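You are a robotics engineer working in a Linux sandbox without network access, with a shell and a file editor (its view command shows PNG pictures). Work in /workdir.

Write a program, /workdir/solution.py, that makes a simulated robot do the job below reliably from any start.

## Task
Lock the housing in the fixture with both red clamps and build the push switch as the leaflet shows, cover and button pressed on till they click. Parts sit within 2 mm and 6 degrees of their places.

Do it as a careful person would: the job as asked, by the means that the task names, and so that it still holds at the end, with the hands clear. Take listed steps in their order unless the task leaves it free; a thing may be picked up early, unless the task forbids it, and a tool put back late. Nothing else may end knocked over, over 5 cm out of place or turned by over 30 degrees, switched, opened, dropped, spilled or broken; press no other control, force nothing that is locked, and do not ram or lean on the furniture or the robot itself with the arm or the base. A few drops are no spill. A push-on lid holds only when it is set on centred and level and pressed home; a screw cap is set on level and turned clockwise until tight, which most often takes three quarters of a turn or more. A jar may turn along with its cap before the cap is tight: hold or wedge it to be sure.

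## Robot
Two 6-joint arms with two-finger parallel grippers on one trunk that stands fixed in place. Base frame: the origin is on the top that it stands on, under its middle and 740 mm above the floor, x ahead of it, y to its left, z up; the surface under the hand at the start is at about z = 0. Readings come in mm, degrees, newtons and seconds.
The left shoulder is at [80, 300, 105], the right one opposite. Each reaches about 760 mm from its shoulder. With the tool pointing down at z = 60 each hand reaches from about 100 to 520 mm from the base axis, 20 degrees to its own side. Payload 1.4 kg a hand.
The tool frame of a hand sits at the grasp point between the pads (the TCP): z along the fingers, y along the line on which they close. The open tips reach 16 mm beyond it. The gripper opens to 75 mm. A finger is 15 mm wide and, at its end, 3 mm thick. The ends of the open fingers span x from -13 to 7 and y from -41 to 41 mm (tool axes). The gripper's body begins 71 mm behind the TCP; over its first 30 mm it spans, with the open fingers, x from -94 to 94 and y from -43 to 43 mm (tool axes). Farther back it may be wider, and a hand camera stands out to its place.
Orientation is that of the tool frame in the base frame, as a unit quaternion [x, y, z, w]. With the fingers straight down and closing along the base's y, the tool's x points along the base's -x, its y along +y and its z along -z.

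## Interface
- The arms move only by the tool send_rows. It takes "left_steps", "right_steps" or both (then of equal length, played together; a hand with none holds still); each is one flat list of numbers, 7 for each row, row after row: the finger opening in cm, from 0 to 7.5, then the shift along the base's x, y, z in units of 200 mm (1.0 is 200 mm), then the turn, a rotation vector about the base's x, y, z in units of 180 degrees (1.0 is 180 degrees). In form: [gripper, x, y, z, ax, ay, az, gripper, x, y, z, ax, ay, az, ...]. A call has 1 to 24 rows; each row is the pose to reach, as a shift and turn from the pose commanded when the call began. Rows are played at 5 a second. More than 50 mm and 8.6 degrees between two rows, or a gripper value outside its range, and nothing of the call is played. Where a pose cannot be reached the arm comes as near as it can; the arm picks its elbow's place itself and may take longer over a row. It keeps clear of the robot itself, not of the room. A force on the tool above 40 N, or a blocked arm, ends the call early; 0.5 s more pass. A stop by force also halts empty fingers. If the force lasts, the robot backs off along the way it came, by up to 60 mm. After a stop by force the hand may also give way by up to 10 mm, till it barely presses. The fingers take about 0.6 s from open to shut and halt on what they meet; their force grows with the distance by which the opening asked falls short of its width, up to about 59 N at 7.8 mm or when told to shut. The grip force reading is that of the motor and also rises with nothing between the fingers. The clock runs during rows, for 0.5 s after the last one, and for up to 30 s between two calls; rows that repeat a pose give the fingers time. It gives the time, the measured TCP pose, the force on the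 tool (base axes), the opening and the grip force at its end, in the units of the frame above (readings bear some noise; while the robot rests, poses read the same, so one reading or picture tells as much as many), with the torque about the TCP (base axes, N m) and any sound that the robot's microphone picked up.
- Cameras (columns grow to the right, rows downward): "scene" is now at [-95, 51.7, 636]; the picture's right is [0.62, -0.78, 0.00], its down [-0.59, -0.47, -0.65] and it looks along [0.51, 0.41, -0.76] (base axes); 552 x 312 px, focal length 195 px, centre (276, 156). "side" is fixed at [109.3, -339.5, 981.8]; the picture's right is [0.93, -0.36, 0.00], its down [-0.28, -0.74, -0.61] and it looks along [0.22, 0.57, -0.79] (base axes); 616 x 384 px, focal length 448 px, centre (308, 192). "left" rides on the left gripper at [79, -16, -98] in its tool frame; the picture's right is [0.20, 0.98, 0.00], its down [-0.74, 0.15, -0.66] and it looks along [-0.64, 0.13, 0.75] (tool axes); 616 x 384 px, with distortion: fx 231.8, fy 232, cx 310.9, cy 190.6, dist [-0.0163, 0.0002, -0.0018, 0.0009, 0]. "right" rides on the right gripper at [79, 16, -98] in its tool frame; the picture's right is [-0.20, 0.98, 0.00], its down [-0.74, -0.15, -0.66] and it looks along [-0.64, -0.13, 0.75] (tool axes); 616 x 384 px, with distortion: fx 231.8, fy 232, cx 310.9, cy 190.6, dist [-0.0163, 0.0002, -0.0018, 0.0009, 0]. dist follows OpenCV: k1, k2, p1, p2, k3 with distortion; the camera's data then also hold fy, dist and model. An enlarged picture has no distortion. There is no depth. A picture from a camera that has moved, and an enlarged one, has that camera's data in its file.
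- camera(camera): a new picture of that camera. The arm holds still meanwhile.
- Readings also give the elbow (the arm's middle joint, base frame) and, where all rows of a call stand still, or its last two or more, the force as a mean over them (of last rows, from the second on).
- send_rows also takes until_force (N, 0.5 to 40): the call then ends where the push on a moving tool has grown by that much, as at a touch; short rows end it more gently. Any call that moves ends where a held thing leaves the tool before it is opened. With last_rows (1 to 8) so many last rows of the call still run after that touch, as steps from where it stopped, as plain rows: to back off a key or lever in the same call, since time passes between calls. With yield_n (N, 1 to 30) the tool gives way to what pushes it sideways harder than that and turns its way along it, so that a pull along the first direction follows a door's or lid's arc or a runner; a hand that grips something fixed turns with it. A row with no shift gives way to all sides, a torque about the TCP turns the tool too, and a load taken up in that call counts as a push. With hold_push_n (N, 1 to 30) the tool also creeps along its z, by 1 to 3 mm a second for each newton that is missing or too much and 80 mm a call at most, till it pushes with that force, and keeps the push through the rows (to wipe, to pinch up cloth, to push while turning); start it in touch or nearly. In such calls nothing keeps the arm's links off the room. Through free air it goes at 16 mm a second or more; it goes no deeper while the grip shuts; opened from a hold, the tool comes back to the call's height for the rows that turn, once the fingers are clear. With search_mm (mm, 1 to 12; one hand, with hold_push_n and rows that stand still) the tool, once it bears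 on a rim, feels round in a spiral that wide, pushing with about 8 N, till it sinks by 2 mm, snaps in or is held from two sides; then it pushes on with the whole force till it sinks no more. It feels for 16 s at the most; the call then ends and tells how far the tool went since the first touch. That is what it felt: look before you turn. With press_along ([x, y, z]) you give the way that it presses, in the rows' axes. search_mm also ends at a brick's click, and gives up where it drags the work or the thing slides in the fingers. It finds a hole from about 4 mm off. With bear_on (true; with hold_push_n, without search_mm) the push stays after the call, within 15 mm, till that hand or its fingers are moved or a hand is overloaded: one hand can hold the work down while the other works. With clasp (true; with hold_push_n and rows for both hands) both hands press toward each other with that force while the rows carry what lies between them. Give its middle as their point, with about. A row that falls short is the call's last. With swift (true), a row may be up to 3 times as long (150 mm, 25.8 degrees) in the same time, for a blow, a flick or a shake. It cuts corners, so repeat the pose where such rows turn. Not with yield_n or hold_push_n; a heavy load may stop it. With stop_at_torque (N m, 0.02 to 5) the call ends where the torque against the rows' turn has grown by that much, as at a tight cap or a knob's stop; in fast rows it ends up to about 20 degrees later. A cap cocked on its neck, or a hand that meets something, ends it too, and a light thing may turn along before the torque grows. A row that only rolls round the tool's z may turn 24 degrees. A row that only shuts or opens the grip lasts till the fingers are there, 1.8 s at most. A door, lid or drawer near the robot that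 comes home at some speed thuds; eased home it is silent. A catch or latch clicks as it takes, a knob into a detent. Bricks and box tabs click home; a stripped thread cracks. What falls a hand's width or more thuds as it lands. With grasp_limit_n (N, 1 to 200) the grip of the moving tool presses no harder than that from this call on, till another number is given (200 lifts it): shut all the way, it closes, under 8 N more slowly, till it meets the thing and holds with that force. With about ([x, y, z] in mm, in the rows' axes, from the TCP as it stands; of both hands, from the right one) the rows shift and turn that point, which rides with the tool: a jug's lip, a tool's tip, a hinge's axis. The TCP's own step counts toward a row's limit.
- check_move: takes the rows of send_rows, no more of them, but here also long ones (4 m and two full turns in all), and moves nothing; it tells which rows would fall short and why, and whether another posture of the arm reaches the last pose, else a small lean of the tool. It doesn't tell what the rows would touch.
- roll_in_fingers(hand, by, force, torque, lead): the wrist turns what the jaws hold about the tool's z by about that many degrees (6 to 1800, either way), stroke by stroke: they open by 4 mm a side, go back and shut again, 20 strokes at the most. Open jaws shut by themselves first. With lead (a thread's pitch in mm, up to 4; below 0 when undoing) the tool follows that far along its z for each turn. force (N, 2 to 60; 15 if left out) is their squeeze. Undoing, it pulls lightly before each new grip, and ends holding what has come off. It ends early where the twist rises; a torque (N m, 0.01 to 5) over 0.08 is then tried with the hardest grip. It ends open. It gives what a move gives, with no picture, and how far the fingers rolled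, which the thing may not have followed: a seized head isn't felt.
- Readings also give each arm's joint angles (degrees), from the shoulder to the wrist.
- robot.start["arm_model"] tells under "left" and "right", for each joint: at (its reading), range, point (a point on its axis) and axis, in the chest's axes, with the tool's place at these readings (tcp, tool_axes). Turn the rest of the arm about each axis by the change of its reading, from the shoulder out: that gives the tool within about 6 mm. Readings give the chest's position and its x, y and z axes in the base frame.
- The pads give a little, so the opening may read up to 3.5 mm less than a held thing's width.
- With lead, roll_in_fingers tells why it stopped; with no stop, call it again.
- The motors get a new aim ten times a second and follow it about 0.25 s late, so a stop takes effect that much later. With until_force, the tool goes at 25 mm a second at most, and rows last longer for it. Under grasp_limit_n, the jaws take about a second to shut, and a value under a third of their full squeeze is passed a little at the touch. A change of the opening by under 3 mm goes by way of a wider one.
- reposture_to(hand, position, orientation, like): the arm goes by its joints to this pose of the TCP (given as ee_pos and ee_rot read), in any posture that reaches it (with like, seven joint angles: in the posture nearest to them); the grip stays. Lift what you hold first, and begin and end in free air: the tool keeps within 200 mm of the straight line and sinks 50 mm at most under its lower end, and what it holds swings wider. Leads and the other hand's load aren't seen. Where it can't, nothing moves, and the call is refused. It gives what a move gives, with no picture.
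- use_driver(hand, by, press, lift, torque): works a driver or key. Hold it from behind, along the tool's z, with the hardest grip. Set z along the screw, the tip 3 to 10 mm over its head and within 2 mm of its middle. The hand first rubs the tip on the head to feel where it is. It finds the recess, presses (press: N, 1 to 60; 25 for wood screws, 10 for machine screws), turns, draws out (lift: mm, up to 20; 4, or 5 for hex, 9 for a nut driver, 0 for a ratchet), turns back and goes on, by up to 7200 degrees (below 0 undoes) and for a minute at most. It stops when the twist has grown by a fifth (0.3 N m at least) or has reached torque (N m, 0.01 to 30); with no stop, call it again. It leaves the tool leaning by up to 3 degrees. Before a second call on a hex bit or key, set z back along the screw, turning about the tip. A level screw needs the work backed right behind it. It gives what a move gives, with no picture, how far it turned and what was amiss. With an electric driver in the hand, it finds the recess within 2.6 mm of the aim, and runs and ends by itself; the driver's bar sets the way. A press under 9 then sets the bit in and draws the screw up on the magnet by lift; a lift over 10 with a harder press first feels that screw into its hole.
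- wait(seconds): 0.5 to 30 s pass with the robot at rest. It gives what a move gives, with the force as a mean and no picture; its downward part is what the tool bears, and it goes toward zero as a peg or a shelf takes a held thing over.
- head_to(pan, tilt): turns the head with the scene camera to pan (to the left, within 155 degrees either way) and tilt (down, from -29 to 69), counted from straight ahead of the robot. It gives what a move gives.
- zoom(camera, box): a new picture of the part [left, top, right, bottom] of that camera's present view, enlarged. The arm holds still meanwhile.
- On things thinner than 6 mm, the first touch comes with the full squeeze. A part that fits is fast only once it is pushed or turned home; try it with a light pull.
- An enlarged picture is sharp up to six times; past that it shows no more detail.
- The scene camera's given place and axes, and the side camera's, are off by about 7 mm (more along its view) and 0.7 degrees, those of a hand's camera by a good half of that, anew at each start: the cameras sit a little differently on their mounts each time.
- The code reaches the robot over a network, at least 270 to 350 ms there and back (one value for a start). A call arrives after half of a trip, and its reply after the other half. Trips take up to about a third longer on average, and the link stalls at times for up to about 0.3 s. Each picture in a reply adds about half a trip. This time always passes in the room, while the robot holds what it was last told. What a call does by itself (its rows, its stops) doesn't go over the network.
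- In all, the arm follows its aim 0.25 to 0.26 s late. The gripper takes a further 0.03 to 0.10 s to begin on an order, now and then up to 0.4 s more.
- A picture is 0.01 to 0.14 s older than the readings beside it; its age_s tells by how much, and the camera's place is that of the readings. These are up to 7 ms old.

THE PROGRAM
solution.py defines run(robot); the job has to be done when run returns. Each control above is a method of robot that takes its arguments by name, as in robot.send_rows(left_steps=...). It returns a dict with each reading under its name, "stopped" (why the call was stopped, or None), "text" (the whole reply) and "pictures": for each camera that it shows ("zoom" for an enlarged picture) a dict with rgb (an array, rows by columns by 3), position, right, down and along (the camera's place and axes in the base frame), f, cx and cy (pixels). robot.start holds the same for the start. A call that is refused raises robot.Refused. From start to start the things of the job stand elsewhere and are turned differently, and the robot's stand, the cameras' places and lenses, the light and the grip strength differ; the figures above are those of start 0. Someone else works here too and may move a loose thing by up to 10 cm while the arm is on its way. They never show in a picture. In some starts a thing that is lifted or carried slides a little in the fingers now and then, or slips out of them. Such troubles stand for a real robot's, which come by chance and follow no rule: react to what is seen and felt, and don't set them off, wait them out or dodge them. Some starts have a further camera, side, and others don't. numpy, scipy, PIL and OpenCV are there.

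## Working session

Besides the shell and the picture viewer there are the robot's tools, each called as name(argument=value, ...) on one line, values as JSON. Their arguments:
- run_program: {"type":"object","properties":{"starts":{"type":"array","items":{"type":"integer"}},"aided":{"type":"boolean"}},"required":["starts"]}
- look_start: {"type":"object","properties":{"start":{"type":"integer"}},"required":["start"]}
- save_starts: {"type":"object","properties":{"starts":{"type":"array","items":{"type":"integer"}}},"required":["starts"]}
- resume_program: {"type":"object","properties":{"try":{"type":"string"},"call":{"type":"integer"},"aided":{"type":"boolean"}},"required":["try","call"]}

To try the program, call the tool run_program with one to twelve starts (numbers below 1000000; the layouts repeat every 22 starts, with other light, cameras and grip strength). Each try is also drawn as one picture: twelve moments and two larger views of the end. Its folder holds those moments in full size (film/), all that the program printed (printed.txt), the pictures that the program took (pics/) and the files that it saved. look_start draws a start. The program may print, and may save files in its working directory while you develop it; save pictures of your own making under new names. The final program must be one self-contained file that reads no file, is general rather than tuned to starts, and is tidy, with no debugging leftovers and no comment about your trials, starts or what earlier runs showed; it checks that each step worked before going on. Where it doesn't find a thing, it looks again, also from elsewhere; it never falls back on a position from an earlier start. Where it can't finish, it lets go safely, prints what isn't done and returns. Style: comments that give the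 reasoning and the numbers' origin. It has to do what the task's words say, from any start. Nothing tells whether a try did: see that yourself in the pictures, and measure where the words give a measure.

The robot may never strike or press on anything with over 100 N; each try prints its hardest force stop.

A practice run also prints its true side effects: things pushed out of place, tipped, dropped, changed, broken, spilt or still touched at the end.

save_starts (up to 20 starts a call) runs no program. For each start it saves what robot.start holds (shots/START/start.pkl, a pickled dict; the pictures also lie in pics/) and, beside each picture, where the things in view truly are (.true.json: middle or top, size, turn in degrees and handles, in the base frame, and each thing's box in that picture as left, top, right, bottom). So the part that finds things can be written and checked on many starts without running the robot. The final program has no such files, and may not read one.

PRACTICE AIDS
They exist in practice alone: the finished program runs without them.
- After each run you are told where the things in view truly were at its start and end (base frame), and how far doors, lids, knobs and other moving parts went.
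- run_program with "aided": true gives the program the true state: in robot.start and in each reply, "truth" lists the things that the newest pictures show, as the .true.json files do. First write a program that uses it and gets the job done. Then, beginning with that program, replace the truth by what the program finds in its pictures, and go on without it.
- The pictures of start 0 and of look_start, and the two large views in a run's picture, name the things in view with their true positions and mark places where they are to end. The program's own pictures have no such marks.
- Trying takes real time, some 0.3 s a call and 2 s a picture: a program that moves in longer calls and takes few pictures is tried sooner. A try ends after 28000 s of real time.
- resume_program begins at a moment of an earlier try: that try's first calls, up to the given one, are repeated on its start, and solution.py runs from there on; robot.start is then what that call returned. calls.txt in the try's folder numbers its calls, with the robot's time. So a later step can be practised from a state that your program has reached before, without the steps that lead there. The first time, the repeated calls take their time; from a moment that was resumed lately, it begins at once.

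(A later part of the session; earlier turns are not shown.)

```bash
cd /workdir && cat parts/10_geom.py parts/20_shape.py parts/25_body.py
```

```text
from collections import namedtuple
from itertools import product

import cv2
import numpy as np
from scipy import ndimage
from scipy.sparse import csgraph
from scipy.spatial import ConvexHull
from scipy.spatial.transform import Rotation


# ======================================================================================
# Rigid transforms.  Millimetres and degrees throughout; a twist is [shift, rotation vector].
# ======================================================================================

def rot_x(degrees):
    c, s = np.cos(np.radians(degrees)), np.sin(np.radians(degrees))
    return np.array([[1, 0, 0], [0, c, -s], [0, s, c]])


def rot_y(degrees):
    c, s = np.cos(np.radians(degrees)), np.sin(np.radians(degrees))
    return np.array([[c, 0, s], [0, 1, 0], [-s, 0, c]])


def rot_z(degrees):
    c, s = np.cos(np.radians(degrees)), np.sin(np.radians(degrees))
    return np.array([[c, -s, 0], [s, c, 0], [0, 0, 1]])


def pose(R=None, p=(0, 0, 0)):
    T = np.eye(4)
    if R is not None:
        T[:3, :3] = R
    T[:3, 3] = p
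    return T


def shift(x=0.0, y=0.0, z=0.0):
    return pose(None, (x, y, z))


def upright(x, y, yaw, z=0.0):
    return pose(rot_z(yaw), (x, y, z))


def inv(T):
    return pose(T[:3, :3].T, -T[:3, :3].T @ T[:3, 3])


def apply(T, points):
    return np.asarray(points, float) @ T[:3, :3].T + T[:3, 3]


def from_twist(x):
    return pose(cv2.Rodrigues(np.radians(np.asarray(x[3:], float)))[0], x[:3])


def to_twist(T):
    return np.r_[T[:3, 3], Rotation.from_matrix(T[:3, :3]).as_rotvec(degrees=True)]


def adjoint(T):
    """Matrix that carries a small twist from the frame T into T's parent frame."""
    R, (x, y, z) = T[:3, :3], T[:3, 3]
    A = np.zeros((6, 6))
    A[:3, :3] = A[3:, 3:] = R
    A[:3, 3:] = np.radians(np.array([[0, -z, y], [z, 0, -x], [-y, x, 0]]) @ R)
    return A


def spread(*sigmas):
    """Covariance of independent errors."""
    return np.diag(np.square(np.array(sigmas, float)))


def yaw_of(T):
    return np.degrees(np.arctan2(T[1, 0], T[0, 0]))


def tilt_of(T):
    return np.degrees(np.arccos(np.clip(T[2, 2], -1, 1)))


def wrap(degrees, period=360):
    return (degrees + period / 2) % period - period / 2


def unit(v):
    return v / (np.linalg.norm(v, axis=-1, keepdims=True) + 1e-12)


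def norm(v):
    return float(np.linalg.norm(v))


# ======================================================================================
# Wire-frame shapes
# ======================================================================================

def box(width, depth, corner=0.01, key=None):
    """Outline of a box with cut corners, as its distance from the middle every 45 degrees.
    The larger key cut lies at the corner (-x, -y)."""
    a, b = width / 2, depth / 2
    slant = (a + b - corner) / np.sqrt(2)
    keyed = slant if key is None else (a + b - key) / np.sqrt(2)
    return np.array([a, slant, b, slant, a, keyed, b, slant])


def disc(radius, sides=24):
    return np.full(sides, float(radius))


class Solid:
    """A convex body, given by its corners and its bounding planes."""

    def __init__(self, corners, planes):
        self.corners, self.planes = corners, planes
        self.middle = (corners.min(0) + corners.max(0)) / 2
        self.radius = np.linalg.norm(corners - self.middle, axis=1).max()

    def moved(self, T):
        normals = self.planes[:, :3] @ T[:3, :3].T
        return Solid(apply(T, self.corners), np.c_[normals, self.planes[:, 3] + normals @ T[:3, 3]])

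    def distance(self, points):
        """Never more than the true distance, so it errs on the safe side."""
        return (points @ self.planes[:, :3].T - self.planes[:, 3]).max(-1)

    def hides(self, points, eye):
        """Which of the points lie behind or inside the body, seen from the eye."""
        start = points @ self.planes[:, :3].T - self.planes[:, 3]
        rate = (self.planes[:, :3] @ eye - self.planes[:, 3]) - start
        t = -start / np.where(np.abs(rate) < 1e-9, 1e-9, rate)
        enter = np.where(rate < 0, t, 0).max(1)
        leave = np.where(rate >= 0, t, 1).min(1)
        return np.maximum(enter, 0) < np.minimum(leave, 1)


def hidden(points, eye, solids):
    """Which of the points are hidden by any of the bodies.  Only rays that pass near one are traced."""
    result = np.zeros(len(points), bool)
    if len(solids) and len(points):
        toward = np.array([solid.middle for solid in solids]) - eye
        tangent = np.square(toward).sum(1) - np.square([solid.radius for solid in solids])
        near = toward @ unit(points - eye).T > np.where(tangent > 0, np.sqrt(np.abs(tangent)), -np.inf)[:, None]
        for k in np.flatnonzero(near.any(1)):
            result[near[k]] |= solids[k].hides(points[near[k]], eye)
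    return result


def hull(points):
    points = np.array(points, float)
    planes = np.unique(np.round(ConvexHull(points).equations, 6), axis=0)
    return Solid(points, planes * [1, 1, 1, -1])


def block(xs, ys, zs):
    return hull([(x, y, z) for x in xs for y in ys for z in zs])


class Shape:
    """The edges of a thing as sample points, each with its direction and the normals of the two
    faces that meet there, plus the convex bodies that can hide them."""

    def __init__(self, step):
        self.step = step
        self.samples = np.zeros((0, 15))
        self.solids = []

    def edge(self, a, b, normal_a, normal_b, outline_only=False, sunk=0.0):
        length = norm(b - a)
        if length < 0.15:
            return
        n = int(np.ceil(length / self.step))
        t = (np.arange(n)[:, None] + 0.5) / n
        rest = np.array([*(b - a) / length, *normal_a, *normal_b, outline_only, sunk, length / n])
        self.samples = np.vstack([self.samples, np.hstack([a + t * (b - a), np.tile(rest, (n, 1))])])

    def sweep(self, outline, profile, at, sunk=0.0):
        """Sweep a profile of (height, inset) points round an outline.  The profile runs so that
        the material lies to its inner side: up an outer wall, inward over a top, down a pocket."""
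        angles = np.radians(360 * np.arange(len(outline)) / len(outline))
        out = np.c_[np.cos(angles), np.sin(angles), 0 * angles]
        side = np.c_[-np.sin(angles), np.cos(angles), 0 * angles]
        rings = []
        for z, inset in profile:
            d = outline - inset
            along = (np.roll(d, -1) - d * np.cos(angles[1])) / np.sin(angles[1])
            rings.append(apply(at, out * d[:, None] + side * along[:, None] + [0, 0, z]))
        normals = [unit(out * (z1 - z0) + [0, 0, i1 - i0]) @ at[:3, :3].T
                   for (z0, i0), (z1, i1) in zip(profile, profile[1:])]
        for j in range(1, len(profile) - 1):
            # A bevel is lit much like the top beside it, so their common edge shows only as an outline.
            slopes = sorted(n[0] @ at[:3, 2] for n in normals[j - 1:j + 1])
            faint = 0.5 < slopes[0] < 0.9
            for k in range(len(outline)):
                a, b = rings[j][k - 1], rings[j][k]
                if (b - a) @ at[:3, :3] @ side[k] > 0:
                    self.edge(a, b, normals[j - 1][k], normals[j][k], faint, sunk)
                if profile[j + 1][0] - profile[j][0] > 3:
                    self.edge(b, rings[j + 1][k], normals[j][k], normals[j][(k + 1) % len(outline)],
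                              outline_only=len(outline) > 8)
        return rings

    def body(self, outline, bottom, top, bevel=0.0, foot=0.0, at=np.eye(4)):
        """An upright prism; bevel and foot are the 45 degree cuts round its top and bottom."""
        profile = [(bottom, foot + 1), (bottom, foot)] + [(bottom + foot, 0)] * bool(foot)
        profile += [(top - bevel, 0)] * bool(bevel) + [(top, bevel), (top, bevel + 1)]
        self.solids.append(hull(np.concatenate(self.sweep(outline, profile, at)[1:-1])))

    def mark(self, outline, at):
        """An outline on a flat face: a screw, an inlay or the rim of a hole."""
        self.sweep(outline, [(0, -1), (0, 0), (0, 1)], at)

    def pocket(self, outline, lead_in, at):
        """The rim of a pocket with a 45 degree lead-in."""
        self.sweep(outline, [(0, -lead_in - 1), (0, -lead_in), (-lead_in, 0), (-lead_in - 1, 0)], at, sunk=4.0)

    def slab(self, corners, thickness):
        """A flat convex piece, given by the corners of its face, anticlockwise as seen from outside."""
        corners = np.array(corners, float)
        normal = unit(np.cross(corners[1] - corners[0], corners[2] - corners[1]))
        for a, b in zip(corners, np.roll(corners, -1, 0)):
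            side = unit(np.cross(b - a, normal))
            self.edge(a, b, side, normal)
            self.edge(a - thickness * normal, b - thickness * normal, side, -normal, outline_only=True)
        self.solids.append(hull(np.r_[corners, corners - thickness * normal]))

    def visible(self, eye, T=np.eye(4), others=()):
        """Mask of the samples seen from the eye, with the shape at T among other bodies."""
        s, own_eye = self.samples, apply(inv(T), eye)
        ray = unit(own_eye - s[:, :3])
        facing_a, facing_b = (ray * s[:, 6:9]).sum(1), (ray * s[:, 9:12]).sum(1)
        seen = np.where(s[:, 12] > 0, facing_a * facing_b < 0, np.maximum(facing_a, facing_b) > 0.03)
        lifted = s[:, :3] + ray * (0.6 + s[:, 13:14])
        seen[seen] = ~hidden(lifted[seen], own_eye, self.solids)
        seen[seen] = ~hidden(apply(T, lifted[seen]), eye, others)
        return seen

    def thinned(self, count):
        shape = Shape(self.step)
        shape.samples, shape.solids = self.samples[::1 + len(self.samples) // count], self.solids
        return shape

    @property
    def corners(self):
        return np.concatenate([solid.corners for solid in self.solids])

# ======================================================================================
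# The robot's build.  Lengths are those of robot.start["arm_model"]; joints count from the upright
# upper arm, the level forearm and the hand that points straight down.
# ======================================================================================

SIDES = {"left": 1, "right": -1}
UPPER_ARM, FOREARM, WRIST = 264.0, (245.0, 60.0), 74.0
TOOL_OFFSET = np.array([44.0, 0.0, 166.3])          # from the wrist to the TCP, in tool axes
DOWN = np.diag([-1.0, 1.0, -1.0])
JOINT_AXES = (2, 1, 1, 1, 0, 2)
# The ranges less 2 degrees; shoulder and elbow also keep the arm well away from its singular postures.
JOINT_LOW = np.array([-148, -52, -67, -178, -88, -118.0])
JOINT_HIGH = np.array([148, 118, 85, -2, 88, 118.0])
PARKED = np.array([0, -44, 37, -30, 0, 0.0])        # folded as far as the hand camera allows
TIP = 15.4                                          # the fingertips lie this far beyond the TCP
FULL_OPENING = 75.0


def shoulder(side):
    return np.array([60.0, 300.0 * SIDES[side], 105.0])


def link_frames(side, joints):
    """Frames of the six links and of the tool, for one set of joint angles or an array of them."""
    angles = np.radians(np.asarray(joints, float))
    origins = (shoulder(side), (20, 0, 0), (0, 0, UPPER_ARM), (FOREARM[0], 0, FOREARM[1]), (0, 0, -WRIST), (0, 0, 0))
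    frames, T = [], np.eye(4)
    for j, (axis, origin) in enumerate(zip(JOINT_AXES, origins)):
        a, b = (axis + 1) % 3, (axis + 2) % 3
        step = np.tile(pose(None, origin), angles.shape[:-1] + (1, 1))
        step[..., a, a] = step[..., b, b] = np.cos(angles[..., j])
        step[..., b, a] = np.sin(angles[..., j])
        step[..., a, b] = -step[..., b, a]
        T = T @ step
        frames.append(T)
    return frames + [T @ pose(DOWN, DOWN @ TOOL_OFFSET)]


def tool_frame(side, joints):
    return link_frames(side, joints)[-1]


def joints_at(side, T):
    """Joint angles (elbow up) for one tool pose or an array of them; NaN where it is too far."""
    R = T[..., :3, :3]
    w = T[..., :3, 3] - R @ TOOL_OFFSET - shoulder(side)
    heading = np.arctan2(w[..., 1], w[..., 0])
    c, s = np.cos(heading)[..., None], np.sin(heading)[..., None]
    M = R @ DOWN
    ahead, aside = c * M[..., 0, :] + s * M[..., 1, :], c * M[..., 1, :] - s * M[..., 0, :]
    pitch = np.arctan2(ahead[..., 2], M[..., 2, 2])
    r = np.hypot(w[..., 0], w[..., 1]) + WRIST * np.sin(pitch) - 20
    z = w[..., 2] + WRIST * np.cos(pitch)
    span, fore = np.hypot(r, z), np.hypot(*FOREARM)
    with np.errstate(invalid="ignore"):
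        lean = np.pi / 2 - np.arctan2(z, r) - np.arccos((span ** 2 + UPPER_ARM ** 2 - fore ** 2) / (2 * span * UPPER_ARM))
        elbow = (np.pi / 2 + np.arctan2(FOREARM[1], FOREARM[0])
                 - np.arccos((UPPER_ARM ** 2 + fore ** 2 - span ** 2) / (2 * UPPER_ARM * fore)))
    return np.degrees(np.stack([heading, lean, elbow, pitch - lean - elbow, np.arcsin(np.clip(-aside[..., 2], -1, 1)),
                                np.arctan2(aside[..., 0], aside[..., 1])], -1))


def joint_room(joints):
    """Degrees left to the nearest end of a joint."""
    return np.nan_to_num(np.minimum(joints - JOINT_LOW, JOINT_HIGH - joints).min(-1), nan=-99)


# Cross-sections of a finger as (z, x of its back edge, thickness); its straight edge lies at x = 6.
FINGER = ((TIP, -6, 2.8), (-10, -26, 7.3), (-22, -42, 12.5), (-52, -95, 27))


def finger_section(section, opening, finger):
    z, back, thickness = section
    return [(x, finger * (opening / 2 + t), z) for x in (6, back) for t in (0, thickness)]


def finger_solids(opening):
    return [hull(finger_section(a, opening, finger) + finger_section(b, opening, finger))
            for finger in (-1, 1) for a, b in zip(FINGER, FINGER[1:])]


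def finger_shape(opening):
    """The edges near the fingertips that a hand camera sees as an outline."""
    shape = Shape(1.0)
    for finger in (-1, 1):
        cap, tip, kink, front, heel, back = (np.array([x, finger * (opening / 2 + t), z]) for x, t, z in (
            (6.45, 0.94, 14.43), (5.87, 2.82, 15.06), (5.96, 7.14, -9.24), (6, 0, 15.35), (-5.9, 0, 15.2), (-26, 0, -10.46)))
        for a, b, normal in ((cap, tip, (1, 0, 0)), (tip, kink, (1, 0, 0)),
                             (front, heel, (0, -finger, 0)), (heel, back, (0, -finger, 0))):
            shape.edge(a, b, normal, normal)
    return shape


def camera_corners(camera):
    """The hand camera is a 28 mm cube behind its lens."""
    return apply(camera, [(x, y, z) for x in (-14, 14) for y in (-14, 14) for z in (-28, 0)])


def hand_balls(opening, camera):
    """The hand as balls (x, y, z, radius) in the tool frame; they lie closest at the fingertips."""
    zs, backs, thicknesses = np.array(FINGER)[::-1].T
    points = []
    for z in (TIP, 12, 8, 3, -3, -10, -20, -31, -42, -52):
        back, thickness = np.interp(z, zs, backs), np.interp(z, zs, thicknesses)
        for x in np.linspace(back, 6, 3 if z > -15 else 5):
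            points += [(x, finger * (opening / 2 + t), z) for finger in (-1, 1) for t in (0, thickness)]
    rail = max(50, opening / 2 + 33)
    points += [(x, y, z) for x in (-98, -46, 6) for y in (-rail, 0, rail) for z in (-55, -85)]
    points += list(camera_corners(camera))
    balls = [(*p, 0) for p in points] + [(x, camera[1, 3] * (x + 44) / 123, -115, 9) for x in (0, 25, 50)]
    return np.array(balls + [(-44, 0, z, 34) for z in (-110, -140, -166, -200, -240)])


# Balls round the forearm, in its own frame.
FOREARM_BALLS = np.array([(0, 0, 0, 48)] + [(x, 0, 60, 42) for x in (45, 95, 145, 195, 245)], float)


def arm_solids(side, joints, opening, camera):
    """One arm as convex bodies, as it hides things and stands in the other arm's way."""
    _, upper, fore, wrist, _, _, tool = link_frames(side, joints)
    rail = max(50, opening / 2 + 33)
    hand = finger_solids(opening) + [block((-98, 8), (-rail, rail), (-90, -52)), block((-78, -10), (-34, 34), (-200, -85)),
                                     block((-20, 85), sorted((0, 1.4 * camera[1, 3])), (-124, -106)), hull(camera_corners(camera))]
    return [solid.moved(tool) for solid in hand] + [
        block((-36, 36), (-38, 38), (-30, UPPER_ARM + 36)).moved(upper),
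        block((-36, 275), (-38, 38), (15, 98)).moved(fore), block((-42, 70), (-42, 42), (-120, 30)).moved(wrist)]


def column(x, y, radius, bottom, top):
    turns = np.radians(np.arange(0, 360, 30))
    return hull([(x + radius * np.cos(a), y + radius * np.sin(a), z) for a in turns for z in (bottom, top)])


def fixed_solids():
    """The arms' bases with their plates, and the pole that leans back from the origin up to the head."""
    solids = [column(0, 0, 52, 0, 14), column(0, 0, 44, 0, 60),
              hull(np.r_[column(0, 0, 24, 0, 1).corners, column(-140, 0, 24, 450, 451).corners])]
    for side in SIDES:
        x, y, _ = shoulder(side)
        solids += [column(x + 5, y, 50, 0, 142), block((x - 37, x + 37), (y - 101, y + 101), (0, 4))]
    return solids
```

```bash
cd /workdir && cat parts/30_models.py parts/40_fit.py parts/45_search.py
```

```text
# ======================================================================================
# The things of the job.  Sizes were measured in close pictures of the hand cameras.
# Each frame has its origin under the middle of the thing.  In the built switch all are turned like
# the fixture: x from the left clamp to the right one, y to the back, where the teal sensor sits.
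# ======================================================================================

NEST_FLOOR, NEST_TOP = 59.0, 66.0       # heights of the fixture's nest
HOUSING_TOP = 22.0
CLAMP_PIVOT = 83.0                      # from the middle of the nest
CLAMP_TOP = 98.0


def clamp_pose(end, angle):
    """Pose in the fixture of the left (end -1) or right (+1) clamp; it is open at 0 and shut at 90."""
    return upright(end * CLAMP_PIVOT, 0, -end * angle)


def clamp_shape():
    shape = Shape(1.5)
    shape.body(box(7.8, 29.6, 2), 75.3, CLAMP_TOP - 0.5, bevel=1.2, at=shift(y=-0.9))
    nose = [(-7.9, 9.8), (-7.9, -9.9), (-4.95, -26.7), (4.95, -26.7), (7.9, -9.9), (7.9, 9.8)]
    shape.slab([(x, y, 75.3) for x, y in nose], 6.0)
    return shape


def fixture_shape():
    shape = Shape(4.0)
    shape.body(box(330, 122, 8), 0, 9.5, bevel=0.5)
    shape.body(box(208, 104, 10), 47.3, NEST_FLOOR, bevel=0.5)
    shape.body(box(146.5, 76, 6), NEST_FLOOR, NEST_TOP, bevel=0.5)
    shape.pocket(box(132.8, 56.8, key=12.2), 1.5, shift(z=NEST_TOP))
    shape.body(box(32, 12, 2), 64, 76, bevel=1.5, at=shift(-30, 45))
    for y in (-1, 1):
        for x in (-1, 0, 1):
            shape.mark(disc(2.1, 12), shift(45 * x, 33.45 * y, 66.2))
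        for x in (-1, 1):
            shape.mark(disc(4.05, 12), shift(92 * x, 40 * y, 59.6))
            shape.mark(disc(5, 12), shift(153 * x, 49.5 * y, 10))
    # Uprights, motor and cable get no edges; they only hide things and stand in the way.
    for inner, outer in ((-104, -122), (104, 126)):
        shape.solids.append(hull([(x, y * half, z) for x in (inner, outer) for y in (-1, 1)
                                  for half, z in ((47, 0), (22, 64))]))
    shape.solids += [block((-104, 104), (-38, 38), (0, 47)), block((-192, -122), (-24, 24), (10, 66)),
                     block((-173, -141), (24, 86), (22, 56)), block((-169, -151), (86, 119), (0, 43))]
    return shape


def leaflet_shape():
    """An A3 sheet that leans back over its own foot."""
    shape = Shape(14.0)
    shape.slab([(-210, -96, 3), (210, -96, 3), (210, 51, 265), (-210, 51, 265)], 2.0)
    shape.slab([(-210, -96, 2), (210, -96, 2), (210, 96, 2), (-210, 96, 2)], 2.0)
    return shape


def housing_shape():
    shape = Shape(2.5)
    shape.body(box(132, 56, 2, key=12), 0, 8, bevel=0.5, foot=0.8)
    shape.body(box(104, 56, 2), 8, 16, bevel=0.5)
    shape.body(box(98, 50.3), 16, HOUSING_TOP, bevel=1.0)
    shape.pocket(box(26.8, 29.8, key=6.2), 1.0, shift(0, -7, HOUSING_TOP))
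    shape.pocket(disc(6.4), 1.0, shift(0, 17, HOUSING_TOP))
    for x in (-1, 1):
        shape.pocket(box(22.8, 29.8, key=6.2), 1.0, shift(34 * x, -7, HOUSING_TOP))
        shape.pocket(box(22.8, 9.8), 1.0, shift(34 * x, 17, HOUSING_TOP))
        shape.mark(disc(2.65, 12), shift(59 * x, 18, 8.4))
    return shape


def contact_shape():
    shape = Shape(1.3)
    shape.body(box(26, 29, 0.7, key=6), 0, 25, bevel=0.6, foot=1.0)
    shape.body(disc(3.5, 16), 25, 39, bevel=0.5)
    for x in (-1, 1):
        shape.mark(box(5, 14), shift(9.5 * x, 2, 25.05))
    return shape


def terminal_shape():
    shape = Shape(1.3)
    shape.body(box(22, 29, 0.7, key=6), 0, 25, bevel=0.5, foot=1.1)
    for y in (-8, 0, 8):
        shape.mark(disc(3.05, 16), shift(2.1, y, 25))
    return shape


def cord_grip_shape():
    shape = Shape(1.2)
    shape.body(box(22, 9, 0.8), 0, 23.5, bevel=0.5, foot=1.0)
    for end in (-1, 1):
        shape.mark(disc(2.44, 12), shift(7.5 * end, 0, 24))
        shape.mark(disc(3.1, 16), pose(rot_x(90 * end), (0, -4.55 * end, 16.8)))
    return shape


def lamp_shape():
    shape = Shape(1.2)
    shape.body(disc(6), 0, 16, foot=1.0)
    shape.body(disc(5.8), 16, 32, bevel=2.0)
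    return shape


def cover_shape():
    shape = Shape(2.2)
    shape.body(box(104, 56, 2), 0, 19, bevel=0.5)
    shape.mark(disc(7.05), shift(0, 17, 19))
    shape.mark(disc(4.7), shift(0, -7, 19))
    return shape


def button_shape():
    shape = Shape(1.5)
    shape.body(disc(12), 0, 15, bevel=1.6, foot=1.0)
    return shape

def lattice(xs, ys, zs):
    return np.array([(x, y, z) for x in np.linspace(*xs, 4) for y in np.linspace(*ys, 3) for z in zs], float)


class Kind:
    """What is known of a kind of thing.  Its tint (mean and spread of log red/green, log blue/green
    and log green, each less the bench's) shows at the coloured points; it looks the same after a
    turn by its period (0 if it is round); the grain (mm) is the step of a first, coarse search;
    the size is that of the block by which it is gripped."""

    def __init__(self, shape, tint, spreads, coloured, period, grain, size=None):
        self.shape, self.sketch = shape, shape.thinned(250)
        self.tint, self.spreads, self.coloured = tint, spreads, coloured
        self.period, self.grain, self.size = period, grain, size
        self.corners = shape.corners[ConvexHull(shape.corners).vertices]
        self.radius = np.hypot(*self.corners[:, :2].T).max()

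    def rests(self):
        """Its poses on a level surface: upright first, then on its sides and upside down."""
        turns = [np.eye(3), rot_x(90), rot_x(180)] + [rot_y(90)] * (self.period > 0)
        turns += [rot_x(-90), rot_y(-90)] * (self.period == 360)
        body = self.shape.solids[0].middle
        return [pose(R, (*-(R @ body)[:2], -(self.corners @ R.T)[:, 2].min())) for R in turns]


WHITE, RED = (0.14, -0.16, 0.55), (1.0, -0.12, -0.6)
SHEET = np.array([(x, -96 + 147 * t, 3 + 262 * t) for x in np.linspace(-195, 195, 7) for t in np.linspace(0.05, 0.95, 6)])
KINDS = {
    "fixture": Kind(fixture_shape(), (-0.95, -0.18, 0.17), (0.3, 0.08, 0.5), lattice((-40, -20), (43, 47), [73]), 360, 8),
    "leaflet": Kind(leaflet_shape(), WHITE, (0.05, 0.05, 0.5), SHEET, 360, 16),
    "clamp": Kind(clamp_shape(), RED, (0.3, 0.12, 0.5), lattice((-2, 2), (-12, 12), [80, 92]), 360, 2),
    "housing": Kind(housing_shape(), (0.12, -0.09, 0.1), (0.05, 0.05, 0.5), lattice((-56, 56), (-24, 24), [7]), 360, 3, (132, 56, 16)),
    "contact unit": Kind(contact_shape(), (0.11, -0.09, -0.8), (0.08, 0.09, 0.4), lattice((-9, 9), (-11, 11), [4, 14]), 360, 2, (26, 29, 25)),
    "orange terminal": Kind(terminal_shape(), (0.8, -0.6, -0.35), (0.17, 0.17, 0.5), lattice((-8, 8), (-11, 11), [4, 20]), 360, 2, (22, 29, 25)),
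    "green terminal": Kind(terminal_shape(), (-0.47, -0.6, -0.05), (0.15, 0.15, 0.5), lattice((-8, 8), (-11, 11), [4, 20]), 360, 2, (22, 29, 25)),
    "cord grip": Kind(cord_grip_shape(), (0.14, -0.14, 0.3), (0.05, 0.05, 0.35), lattice((-8, 8), (-2, 2), [4, 20]), 180, 1.5, (22, 9, 23.5)),
    "lamp": Kind(lamp_shape(), (0.48, -1.05, 0.15), (0.14, 0.35, 0.4), lattice((-2, 2), (-2, 2), [21, 28]), 0, 1.5, (11.6, 11.6, 32)),
    "cover": Kind(cover_shape(), WHITE, (0.05, 0.05, 0.3), lattice((-46, 46), (-23, 23), [4, 15]), 360, 3, (104, 56, 19)),
    "button": Kind(button_shape(), RED, (0.3, 0.12, 0.5), lattice((-7, 7), (-6, 6), [4, 11]), 0, 2, (24, 24, 14)),
}

# ======================================================================================
# Fitting shapes to pictures
# ======================================================================================

def sample_image(image, uv):
    """Bilinear look-up at an array of pixel positions of any shape."""
    flat = np.asarray(uv, np.float32).reshape(-1, 2)
    padded = np.resize(flat, (-(-len(flat) // 1024) * 1024, 2)).reshape(-1, 1024, 2)
    values = cv2.remap(image, padded, None, cv2.INTER_LINEAR, borderMode=cv2.BORDER_REPLICATE)
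    return values.reshape(padded.shape[0] * 1024, -1)[:len(flat)].reshape(uv.shape[:-1] + image.shape[2:])


class View:
    """A picture without distortion, and the camera's pose T in the frame that we work in."""

    def __init__(self, picture):
        self.f, self.centre = float(picture["f"]), np.array([picture["cx"], picture["cy"]], float)
        rgb = np.ascontiguousarray(picture["rgb"][..., :3])
        if "dist" in picture:
            (cx, cy), fy = self.centre, picture["fy"]
            rgb = cv2.undistort(rgb, np.array([[self.f, 0, cx], [0, fy, cy], [0, 0, 1]]),
                                np.array(picture["dist"], float), None,
                                np.array([[self.f, 0, cx], [0, self.f, cy], [0, 0, 1]]))
        self.centre -= 0.5          # the given centre counts from the first pixel's corner
        self.rgb = rgb
        self.smooth = cv2.GaussianBlur(rgb.astype(np.float32), (0, 0), 0.7)
        self.size = np.array(rgb.shape[1::-1])
        axes = np.array([picture["right"], picture["down"], picture["along"]], float).T
        self.given = pose(Rotation.from_matrix(axes).as_matrix(), picture["position"])
        self.T = self.given

    @property
    def eye(self):
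        return self.T[:3, 3]

    def pixels(self, in_camera):
        return self.centre + self.f * in_camera[..., :2] / np.maximum(in_camera[..., 2:], 1.0)

    def project(self, points):
        return self.pixels(apply(inv(self.T), points))

    def inside(self, uv, border=2):
        return ((uv > border) & (uv < self.size - 1 - border)).all(-1)

    def on_plane(self, uv, z):
        """Where the rays through these pixels meet the level plane at height z."""
        xy = (np.asarray(uv, float) - self.centre) / self.f
        ray = np.concatenate([xy, np.ones_like(xy[..., :1])], -1) @ self.T[:3, :3].T
        return self.eye + ray * ((z - self.eye[2]) / np.minimum(ray[..., 2:], -1e-3))

    def edges_of(self, shape, T, seen):
        """For the chosen samples of a shape at T: pixel, unit normal in the picture, the normal
        shift per twist of the shape, and the length that each stands for, in pixels."""
        M = inv(self.T) @ T
        s = shape.samples[seen]
        P, D = apply(M, s[:, :3]), s[:, 3:6] @ M[:3, :3].T
        z = np.maximum(P[:, 2:], 1.0)
        tangent = self.f * (D[:, :2] - P[:, :2] / z * D[:, 2:]) / z
        normal = unit(tangent[:, ::-1] * [-1, 1])
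        gradient = (self.f / z * np.c_[normal, -(normal * P[:, :2] / z).sum(1)]) @ M[:3, :3]
        jacobian = np.c_[gradient, np.radians(np.cross(s[:, :3], gradient))]
        return self.pixels(P), normal, jacobian, np.linalg.norm(tangent, axis=1) * s[:, 14]

    def nearest_edges(self, uv, normal, scale):
        """Search along each normal.  Gives the mean offset of the picture's edges there, weighted by
        their contrast and by a bell of the given width, and how sure (0 to 1) that there is one."""
        reach = int(np.ceil(3 * scale)) + 2
        t = np.arange(-reach - 1, reach + 2, dtype=float)
        line = uv[:, None] + t[:, None] * normal[:, None]
        aside = 1.2 * normal[:, None, ::-1] * [1, -1]
        profile = sum(sample_image(self.smooth, line + k * aside) for k in (-1, 0, 1)) / 3
        slope = np.linalg.norm(profile[:, 2:] - profile[:, :-2], axis=2)
        left, mid, right = slope[:, :-2], slope[:, 1:-1], slope[:, 2:]
        where = t[2:-2] + np.clip(0.5 * (right - left) / np.maximum(2 * mid - left - right, 1e-6), -0.5, 0.5)
        contrast = np.maximum(mid - 3, 0) / (profile[:, 2:-2].mean(2) + 40)     # 3 grey levels are grain
        peak = (mid >= left) & (mid > right) & (mid > 0.4 * ndimage.maximum_filter1d(mid, 9))   # no halos
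        strength = peak * contrast ** 2 / (contrast ** 2 + 0.07 ** 2)
        weight = strength * np.exp(-0.5 * (where / scale) ** 2)
        total = weight.sum(1)
        return (weight * where).sum(1) / (total + 1e-9), np.minimum(total, 1.0)


class Fit:
    """A fitted pose T, the information that the pictures alone gave on it, the share of the
    shape's visible edges that were found (support) and their length in pixels.  The merit is the
    support, less a little for the surprise: the squared sigmas that it lies from the expected pose."""

    def __init__(self, T, information, pull, support, length, surprise):
        self.T, self.information, self.pull = T, information, pull
        self.support, self.length, self.merit = support, length, support - 0.003 * surprise


def seen_samples(view, shape, T, others):
    return shape.visible(view.eye, T, others) & view.inside(view.project(apply(T, shape.samples[:, :3])), 3)


def fit_shape(views, shape, expected, covariance, others=(), start=None, capture=1.5):
    """Move the shape until its edges lie on those of the pictures.  It is drawn toward the expected
    pose by the covariance (of a twist in its own frame); the search narrows from capture (mm)
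    to under a pixel."""
    T = expected if start is None else start
    prior = np.linalg.inv(covariance)
    for stage in (0, 0, 0.15, 0.3, 0.45, 0.6, 0.7, 0.8, 0.9, 1, 1, 1, 1):
        information, pull, found, length = np.zeros((6, 6)), np.zeros(6), 0.0, 1e-9
        for view in views:
            seen = seen_samples(view, shape, T, others)
            if seen.sum() < 3:
                continue
            wide = np.clip(capture * view.f / norm(view.eye - T[:3, 3]), 1.0, 14.0)
            scale = wide ** (1 - stage) * 0.8 ** stage
            uv, normal, J, span = view.edges_of(shape, T, seen)
            offset, sure = view.nearest_edges(uv, normal, scale)
            # Errors along an edge are alike, so 25 pixels of it count as one measurement.
            w = sure * span / 25 / (0.5 * scale) ** 2
            information += J.T @ (J * w[:, None])
            pull += J.T @ (w * offset)
            found, length = found + sure @ span, length + span.sum()
        step = np.linalg.solve(information + prior, pull - prior @ to_twist(inv(expected) @ T))
        T = T @ from_twist(step)
    offset = to_twist(inv(expected) @ T)
    return Fit(T, information, pull - information @ step, found / length, length, offset @ prior @ offset)

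# ======================================================================================
# Searching pictures
# ======================================================================================

BENCH_TINT = np.array([-0.16, 0.16])        # log red/green and log blue/green of the blue bench top


class Search:
    """Finds things on a level surface in one view: their colour suggests places, a coarse
    comparison of edges and colours gives the turn, and the fit has the last word."""

    def __init__(self, view, others):
        self.view, self.others, self.fields, self.maps = view, others, {}, {}
        log = np.log(view.smooth + 8)
        tint = np.dstack([log[..., 0] - log[..., 1], log[..., 2] - log[..., 1], log[..., 1]])
        # The bench is the reference for colour, which takes out the light and the camera's cast.
        sparse = tint[::4, ::4].reshape(-1, 3)
        bench = sparse[np.linalg.norm(sparse[:, :2] - BENCH_TINT, axis=1) < 0.11]
        self.tint = tint - (np.median(bench, 0) if len(bench) > 200 else [*BENCH_TINT, 4.9]).astype(np.float32)
        self.bench = self.likeness((0, 0, -0.2), (0.04, 0.04, 0.6))

    def likeness(self, tint, spreads):
        d = (self.tint - np.float32(tint)) / np.float32(spreads)
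        return np.exp(-np.square(np.einsum("ijk,ijk->ij", d, d) / 9))      # flat-topped, ends at 3 spreads

    def colour(self, kind):
        if kind not in self.maps:
            self.maps[kind] = self.likeness(kind.tint, kind.spreads) * (1 - self.bench)
        return self.maps[kind]

    def ridges(self, pixels):
        """Edges as vectors at twice their normal's angle, spread over about so many pixels."""
        level = max(0, int(round(2 * np.log2(pixels))))
        if level not in self.fields:
            blur = 0.6 * 2 ** (level / 2)
            log = np.log(cv2.GaussianBlur(self.view.smooth, (0, 0), blur) + 30)
            gx, gy = (cv2.Sobel(log, cv2.CV_32F, *order, scale=blur / 8) for order in ((1, 0), (0, 1)))
            xx, yy, xy = (np.einsum("ijk,ijk->ij", a, b) for a, b in ((gx, gx), (gy, gy), (gx, gy)))
            self.fields[level] = np.dstack([xx - yy, 2 * xy]) / (xx + yy + 0.04 ** 2)[..., None]
        return self.fields[level]

    def in_sight(self, points):
        seen = self.view.inside(self.view.project(points))
        seen[seen] = ~hidden(points[seen], self.view.eye, self.others)
        return seen

    def patches(self, kind, height, middle, reach, allowed):
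        """Middles of the patches of the kind's colour that have bench round them, the best first.
        They are sought at this height, within reach of a middle, where the test allows."""
        step = 1.5 * kind.grain
        xs = np.arange(-reach, reach + step, step)
        points = np.stack(np.broadcast_arrays(middle[0] + xs[:, None], middle[1] + xs, height), -1)
        uv = self.view.project(points)
        value = sample_image(self.colour(kind), uv)
        strong = value > 0.2
        strong[strong] = allowed(points[strong]) & self.in_sight(points[strong])
        size = max(1, np.ptp(kind.coloured[:, 0]) / 5 / step)
        value = ndimage.gaussian_filter(value * strong, size)
        bench = ndimage.uniform_filter(sample_image(self.bench, uv) * self.view.inside(uv), int(3.5 * kind.radius / step))
        peaks = np.argwhere((value == ndimage.maximum_filter(value, int(4 * size + 3))) & (value > 0.1) & (bench > 0.1))
        return [points[i, j] for i, j in sorted(peaks, key=lambda ij: -(value * np.minimum(bench, 0.6))[tuple(ij)])]

    def slide(self, kind, T, reach):
        """Try the thing at T and on a level grid round it.  Gives the best score (up to 1) and pose."""
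        view, shape = self.view, kind.sketch
        seen = seen_samples(view, shape, T, self.others)
        if seen.sum() < 6:
            return 0.0, T
        _, normal, _, span = view.edges_of(shape, T, seen)
        steps = kind.grain * np.arange(-np.ceil(reach / kind.grain), np.ceil(reach / kind.grain) + 1)
        moves = np.stack(np.broadcast_arrays(steps[:, None], steps, 0), -1).reshape(-1, 1, 3)

        def under(image, points):
            return sample_image(image, view.pixels(apply(inv(view.T), points) + moves @ view.T[:3, :3]))

        pixels = kind.grain * view.f / norm(view.eye - T[:3, 3])
        doubled = np.c_[normal[:, 0] ** 2 - normal[:, 1] ** 2, 2 * normal[:, 0] * normal[:, 1]]
        edges = (under(self.ridges(pixels), apply(T, shape.samples[seen, :3])) * doubled).sum(2) @ span / span.sum()
        score = 0.5 * edges
        # Its own colour should show inside it, and the bench round its outline; what is hidden counts half.
        inside = apply(T, kind.coloured)
        outline = cv2.convexHull(view.project(apply(T, kind.corners)).astype(np.float32))[:, 0]
        outline = np.concatenate([outline + t * (np.roll(outline, 1, 0) - outline) for t in (0.25, 0.75)])
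        around = view.on_plane(outline + 2.5 * pixels * unit(outline - outline.mean(0)), 0)
        for weight, image, points in ((0.3, self.colour(kind), inside), (0.2, self.bench, around)):
            score += weight * np.where(self.in_sight(points), under(image, points), 0.5).mean(1)
        best = np.argmax(score)
        return score[best], shift(*moves[best, 0]) @ T

    def locate(self, kind, place, reach, rests, covariance, turns=None):
        """Best fit of a thing whose colour is near this place, in any of these rests, and at any turn
        unless their range is given."""
        step = min(20, np.degrees(1.5 * kind.grain / kind.radius))
        trials = []
        for k, rest in enumerate(rests):
            first, last = turns or (0, kind.period if tilt_of(rest) < 1 else 360)
            for yaw in np.linspace(first, last, max(1, int((last - first) / step)), endpoint=False):
                T = upright(0, 0, yaw) @ rest
                T = shift(*(place - apply(T, kind.coloured).mean(0))[:2]) @ T
                trials.append((*self.slide(kind, T, reach), k, yaw))
        trials.sort(key=lambda trial: -trial[0])
        fits, tried = [], []
        for score, T, k, yaw in trials:
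            if len(fits) < 4 and score > 0.8 * trials[0][0] > 0.36 and all(k != j or abs(wrap(yaw - y)) > 35 for j, y in tried):
                tried.append((k, yaw))
                fit = fit_shape([self.view], kind.shape, T, covariance(T), self.others, capture=kind.grain)
                fit.score = self.slide(kind, fit.T, 0)[0]
                fits.append(fit)
        return max(fits, key=lambda fit: fit.support + fit.score, default=None)
```

```bash
cd /workdir && cat parts/50_belief.py parts/60_arm.py
```

```text
# ======================================================================================
# What the robot believes.  One Kalman filter holds the arms' errors, the cameras' mounts and the
# poses of all things, so each picture both places what it shows and calibrates the arm that took it.
# ======================================================================================

# Rough masses of the links as (link, middle of mass, kg); only the pattern of their moments counts.
MASSES = ((1, (0, 0, 130), 1.2), (2, (130, 0, 50), 0.9), (3, (20, 0, -50), 0.4), (4, (0, 0, -20), 0.4), (5, (-10, 0, -70), 0.7))
DRIFT = spread(1.8, 1.8, 1.8, 0.5, 0.5, 0.5)        # what offsets and sag leave unexplained at the tool


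def error_terms(side, joints):
    """True less read joint angles are this matrix times the arm's errors: an offset for each joint,
    and a sag in proportion to the moment of gravity (N m) for the second to fifth."""
    frames = link_frames(side, joints)
    terms = np.tile(np.eye(6, 10), np.shape(joints)[:-1] + (1, 1))
    for j in range(1, 5):
        axis = frames[j][..., :3, JOINT_AXES[j]]
        for link, middle, mass in MASSES[j - 1:]:
            lever = (frames[link] @ (*middle, 1))[..., :3] - frames[j][..., :3, 3]
            terms[..., j, 5 + j] += 0.00981 * mass * (lever[..., 0] * axis[..., 1] - lever[..., 1] * axis[..., 0])
    return terms


def level_spread(T, along, up, lean, turn):
    """Covariance, in its own frame, of a thing at T whose errors are told in level axes."""
    A = adjoint(inv(pose(T[:3, :3])))
    return A @ spread(along, along, up, lean, lean, turn) @ A.T


class Belief:
    """A tree of frames.  Each has a pose in its parent and an uncertain twist in its own axes."""

    def __init__(self):
        self.P = np.zeros((0, 0))
        self.rows, self.value, self.parent = {}, {}, {}
        self.read = {}          # each arm's joint angles as read, and the head's pose as given

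    def put(self, name, value, covariance, parent=None):
        if name not in self.rows:
            self.rows[name] = slice(len(self.P), len(self.P) + len(covariance))
            self.P = np.pad(self.P, (0, len(covariance)))
        rows = self.rows[name]
        self.P[rows] = self.P[:, rows] = 0
        self.P[rows, rows] = covariance
        self.value[name], self.parent[name] = value, parent

    def add_arm(self, side, joints, camera):
        self.read[side] = joints
        self.put(side, np.zeros(10), spread(1.2, 1.8, 1.8, 2.5, 2, 2, 0.15, 0.3, 0.5, 0.5))
        self.put(side + " tool", np.eye(4), DRIFT, side)
        self.put(side + " camera", camera, spread(3, 3, 4, 0.4, 0.4, 0.4), side + " tool")

    def loosen(self, name, covariance):
        self.P[self.rows[name], self.rows[name]] += covariance

    def arm_moved(self, side, joints):
        """The drift of one posture tells little of another 60 degrees away, and each move adds to it."""
        travel = norm(joints - self.read[side])
        keep = np.exp(-travel / 60 - 0.01 * min(travel, 1))
        self.read[side], name = joints, side + " tool"
        self.value[name] = from_twist(keep * to_twist(self.value[name]))
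        self.P[self.rows[name]] *= keep
        self.P[:, self.rows[name]] *= keep
        self.loosen(name, (1 - keep ** 2) * DRIFT)

    def bias(self, side, joints):
        return error_terms(side, joints) @ self.value[side]

    def frame(self, name):
        """Pose in the base frame, and how its twist depends on the filter's state."""
        J = np.zeros((6, len(self.P)))
        if name in (None, "head"):
            return self.read.get(name, np.eye(4)), J
        if name in SIDES:
            terms = error_terms(name, self.read[name])
            *links, T = link_frames(name, self.read[name] + terms @ self.value[name])
            turns = np.array([adjoint(inv(T) @ link)[:, 3 + axis] for link, axis in zip(links, JOINT_AXES)])
            J[:, self.rows[name]] = turns.T @ terms
            return T, J
        T, J = self.frame(self.parent[name])
        J = adjoint(inv(self.value[name])) @ J
        J[:, self.rows[name]] = np.eye(6)
        return T @ self.value[name], J

    def pose(self, name):
        return self.frame(name)[0]

    def relative(self, origin, name):
        (A, JA), (B, JB) = self.frame(origin), self.frame(name)
        T = inv(A) @ B
        return T, JB - adjoint(inv(T)) @ JA

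    def doubt(self, origin, name):
        """Covariance of a frame's twist as seen from another."""
        J = self.relative(origin, name)[1]
        return J @ self.P @ J.T

    def attach(self, name, parent):
        """From now on the frame rides with another parent."""
        self.value[name], J = self.relative(parent, name)
        self.parent[name] = parent
        A = np.eye(len(self.P))
        A[self.rows[name]] = J
        self.P = A @ self.P @ A.T

    def observe(self, origin, name, T, information, pull, floor):
        """Take in that a frame lies at T (base frame) if the origin is where it is believed to be.
        The floor is the covariance of the error that no amount of information removes."""
        J = self.relative(origin, name)[1]
        pull = pull + information @ to_twist(inv(self.pose(name)) @ T)
        gain = self.P @ J.T @ np.linalg.inv(np.eye(6) + information @ (J @ self.P @ J.T + floor))
        change = gain @ pull
        self.P -= gain @ information @ J @ self.P
        self.P = (self.P + self.P.T) / 2
        for key, rows in self.rows.items():
            self.value[key] = self.value[key] + change[rows] if key in SIDES else self.value[key] @ from_twist(change[rows])
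# ======================================================================================
# Moving one arm.  Paths are planned in the joint angles that the arm is believed to truly have.
# ======================================================================================

BACKLASH = np.array([0.19, 0.07, 0, 0, 0.1, 0.07])      # degrees that a link trails its motor
FRICTION = np.array([[-0.3, -1.1, -0.6, -0.75, -0.67, -0.45],     # degrees that a motor trails its command,
                     [0.27, 0.65, 0.75, 0.55, 0.67, 0.53]])        # when its angle falls and when it rises
STIFFNESS = 0.5                                         # N for each mm that the command lies below a touch


class Setback(Exception):
    """A step did not work out.  Things may have changed, so look again before going on."""


class Arm:
    def __init__(self, robot, side, belief):
        self.robot, self.side, self.belief = robot, side, belief
        self.tool, self.camera = side + " tool", side + " camera"
        self.command = self.motors(robot.start)
        self.mount = inv(tool_frame(side, self.command)) @ View(robot.start["pictures"][side]).given
        belief.add_arm(side, self.command, self.mount)
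        self.grip = self.opening = FULL_OPENING
        self.lag = FRICTION + [-BACKLASH, BACKLASH]
        self.in_step = False        # whether the robot's commanded pose is known exactly
        self.held = None
        self.sounds = []

    @property
    def joints(self):
        read = self.belief.read[self.side]
        return read + self.belief.bias(self.side, read)

    @property
    def T(self):
        return self.belief.pose(self.tool)

    def solve(self, T):
        return joints_at(self.side, T @ inv(self.belief.value[self.tool]))

    def room(self, joints):
        return joint_room(joints - self.belief.value[self.side][:6])

    def motors(self, reply):
        """The joint readings are rounded, so they give the hand's turn and the TCP reading its place."""
        q, sign = reply[self.side + "_joint angles"], SIDES[self.side]
        rough = tool_frame(self.side, [-sign * q[0], q[1], q[3] - 90, q[4] - 90, sign * (q[5] - 90), sign * q[6]])
        return joints_at(self.side, pose(rough[:3, :3], reply[self.side + "_ee_pos"]))

    def passed(self, motor_path):
        """The links follow their motors through the backlash."""
        links = self.belief.read[self.side]
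        for motors in motor_path:
            links = np.clip(links, motors - BACKLASH, motors + BACKLASH)
        self.belief.arm_moved(self.side, links)

    def send(self, commands, **options):
        """Play joint commands as rows.  Gives the motors' angles at the end."""
        for first in range(0, len(commands), 24):
            origin, rows = tool_frame(self.side, self.command), []
            for self.command in commands[first:first + 24]:
                T = tool_frame(self.side, self.command)
                turn = Rotation.from_matrix(T[:3, :3] @ origin[:3, :3].T).as_rotvec() / np.pi
                rows += [self.grip / 10, *(T - origin)[:3, 3] / 200, *turn]
            reply = self.robot.send_rows(**{self.side + "_steps": [float(v) for v in rows]}, **options)
            self.opening = reply[self.side + "_opening"]
            self.sounds += [line for line in reply["text"].splitlines() if "click" in line.lower()]
            if reply["stopped"] or "out of reach" in reply["text"]:
                self.command, self.in_step = self.motors(reply), False
                self.passed([self.command])
                raise Setback(f"the {self.side} arm stopped: {reply['stopped'] or 'out of reach'}")
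        return self.motors(reply)

    def get_in_step(self):
        """Rows count from the commanded pose, which is not told.  This sets it outright; free air only."""
        if not self.in_step:
            T = tool_frame(self.side, self.command)
            reply = self.robot.reposture_to(hand=self.side, position=T[:3, 3].tolist(),
                                            orientation=Rotation.from_matrix(T[:3, :3]).as_quat().tolist())
            self.passed([self.motors(reply)])
            self.in_step = True

    def lead_to(self, commands, command, stride):
        """Append steps up to a command, none longer than the stride (mm) or than 8 degrees."""
        tools = tool_frame(self.side, np.linspace(commands[-1], command, 9))
        length = 8 * np.linalg.norm(np.diff(tools[:, :3, 3], axis=0), axis=1).max()
        turn = 8 * Rotation.from_matrix(tools[1:, :3, :3] @ tools[:-1, :3, :3].transpose(0, 2, 1)).magnitude().max()
        count = int(np.ceil(max(length / stride, np.degrees(turn) / 8, 0.1)))
        commands += list(np.linspace(commands[-1], command, count + 1)[1:])

    def follow(self, path, stride=35.0, touching=False):
        """Go along joint angles.  Each joint's command leads it by the lag that its friction causes in
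        that direction; the lags are learnt from free moves."""
        start = at = self.belief.read[self.side]
        goals, run, commands = start + np.array(path) - self.joints, np.zeros(6), [self.command]
        goals += self.belief.bias(self.side, start) - self.belief.bias(self.side, goals)
        for goal in goals:
            step = np.where(np.abs(goal - at) > 0.04, goal - at, 0)
            at, run = at + step, np.where(step * run < 0, step, run + step)
            led = at + self.lag[(step > 0).astype(int), range(6)]
            held = np.clip(commands[-1], *(at + 0.6 * self.lag))        # well short of slipping
            self.lead_to(commands, np.where(step != 0, led, held), stride)
        motors = self.send(commands[1:] + commands[-1:] * 2)
        self.passed(goals - goals[-1] + motors if norm(goals[-1] - start) > 3 and not touching else [motors])
        lag = np.clip(self.command - self.belief.read[self.side], *(2 * FRICTION + [-BACKLASH, BACKLASH]))
        for j in np.flatnonzero((np.abs(run) > 1) & (np.abs(run) < 20) & (not touching)):
            self.lag[int(run[j] > 0), j] += 0.25 * (lag[j] - self.lag[int(run[j] > 0), j])

    def nudge(self, change):
        """Turn some joints by a little.  A joint that sticks is asked for more each time, starting from
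        less than its usual lag, because it cannot be stopped once it slips."""
        at, way = self.belief.read[self.side], np.sign(change)
        lead = way * np.maximum(way * (self.command - at), 0.8 * way * self.lag[(way > 0).astype(int), range(6)])
        commands = [self.command]
        self.lead_to(commands, np.where(way != 0, at + change + lead, self.command), 35)
        self.passed([self.send(commands[1:] + commands[-1:] * 2)])

    def line(self, *poses, step=5.0):
        """Joint angles along straight lines from the present pose through the given ones."""
        path = []
        for A, B in zip((self.T, *poses), poses):
            twist = to_twist(inv(A) @ B)
            count = int(np.ceil(max(norm(twist[:3]) / step, norm(twist[3:]) / 4, 0.1)))
            path += [A @ from_twist(twist * t) for t in np.linspace(0, 1, count + 1)[1:]]
        path = self.solve(np.array(path))
        if self.room(path).min() < -0.8:
            raise Setback(f"a move is beyond the {self.side} arm's joints")
        return path

    def move(self, *poses, step=8.0, touching=False):
        self.follow(self.line(*poses, step=step), touching=touching)

    def settle(self, T, within=0.5, height=1.5, point=(0, 0, TIP)):
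        """Come to rest with a point of the tool where T puts it, within so many mm across and in
        height.  Friction leaves each joint that moves about 0.2 degrees off, so the last corrections
        use only the shoulder, for height, and the wrist, whose levers are short.
        Gives whether it had to move."""
        fine = [1, 3, 4, 5]
        for attempt in range(12):
            *links, tool = link_frames(self.side, self.joints)
            axes = np.array([link[:3, axis] for link, axis in zip(links, JOINT_AXES)])
            levers = np.radians(np.cross(axes, apply(tool, point) - [link[:3, 3] for link in links]))
            turn = Rotation.from_matrix(T[:3, :3] @ self.T[:3, :3].T).as_rotvec(degrees=True)
            change = np.zeros(6)
            change[fine] = np.linalg.solve(np.c_[levers, axes @ T[:3, 2]][fine].T,
                                           np.r_[apply(T, point) - apply(self.T, point), turn @ T[:3, 2]])
            if norm(turn - change @ axes) > 1.0 + 0.1 * attempt or np.abs(change).max() > 2:
                self.follow(self.line(T, step=15))
                continue
            reach = np.maximum(np.linalg.norm(levers, axis=1), 1.0)
            change[np.abs(change) * reach < np.array([1, height, 1, within, within, within]) * (1 + 0.08 * attempt)] = 0
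            if not change.any():
                break
            self.nudge(change)
        return attempt > 0

    def relax(self):
        """Stop pushing."""
        self.follow([self.joints], touching=True)

    def set_fingers(self, opening, **options):
        self.grip = float(np.clip(opening, 0, FULL_OPENING))
        self.passed([self.send([self.command] * 3, **options)])

    def picture(self, points=None):
        """A view of the hand camera, enlarged on the points if they are given."""
        (width, height), lens = self.robot.start["pictures"][self.side]["rgb"].shape[1::-1], self.robot.start["pictures"][self.side]
        zoom = 1
        if points is not None:
            seen = apply(inv(self.belief.pose(self.camera)), points)
            uv = np.clip(lens["f"] * seen[:, :2] / np.maximum(seen[:, 2:], 1) + (lens["cx"], lens["cy"]), 0, (width, height))
            zoom = min(6, *((width, height) / (np.ptp(uv, axis=0) + 1)))
        if zoom < 1.1:
            view = View(self.robot.camera(camera=self.side)["pictures"][self.side])
        else:
            half = np.array([width, height]) / zoom / 2
            middle = np.clip((uv.min(0) + uv.max(0)) / 2, half, (width, height) - half)
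            view = View(self.robot.zoom(camera=self.side, box=[*(middle - half).tolist(), *(middle + half).tolist()])["pictures"]["zoom"])
        self.passed([joints_at(self.side, view.given @ inv(self.mount))])
        view.camera, view.T = self.camera, self.belief.pose(self.camera)
        return view
```

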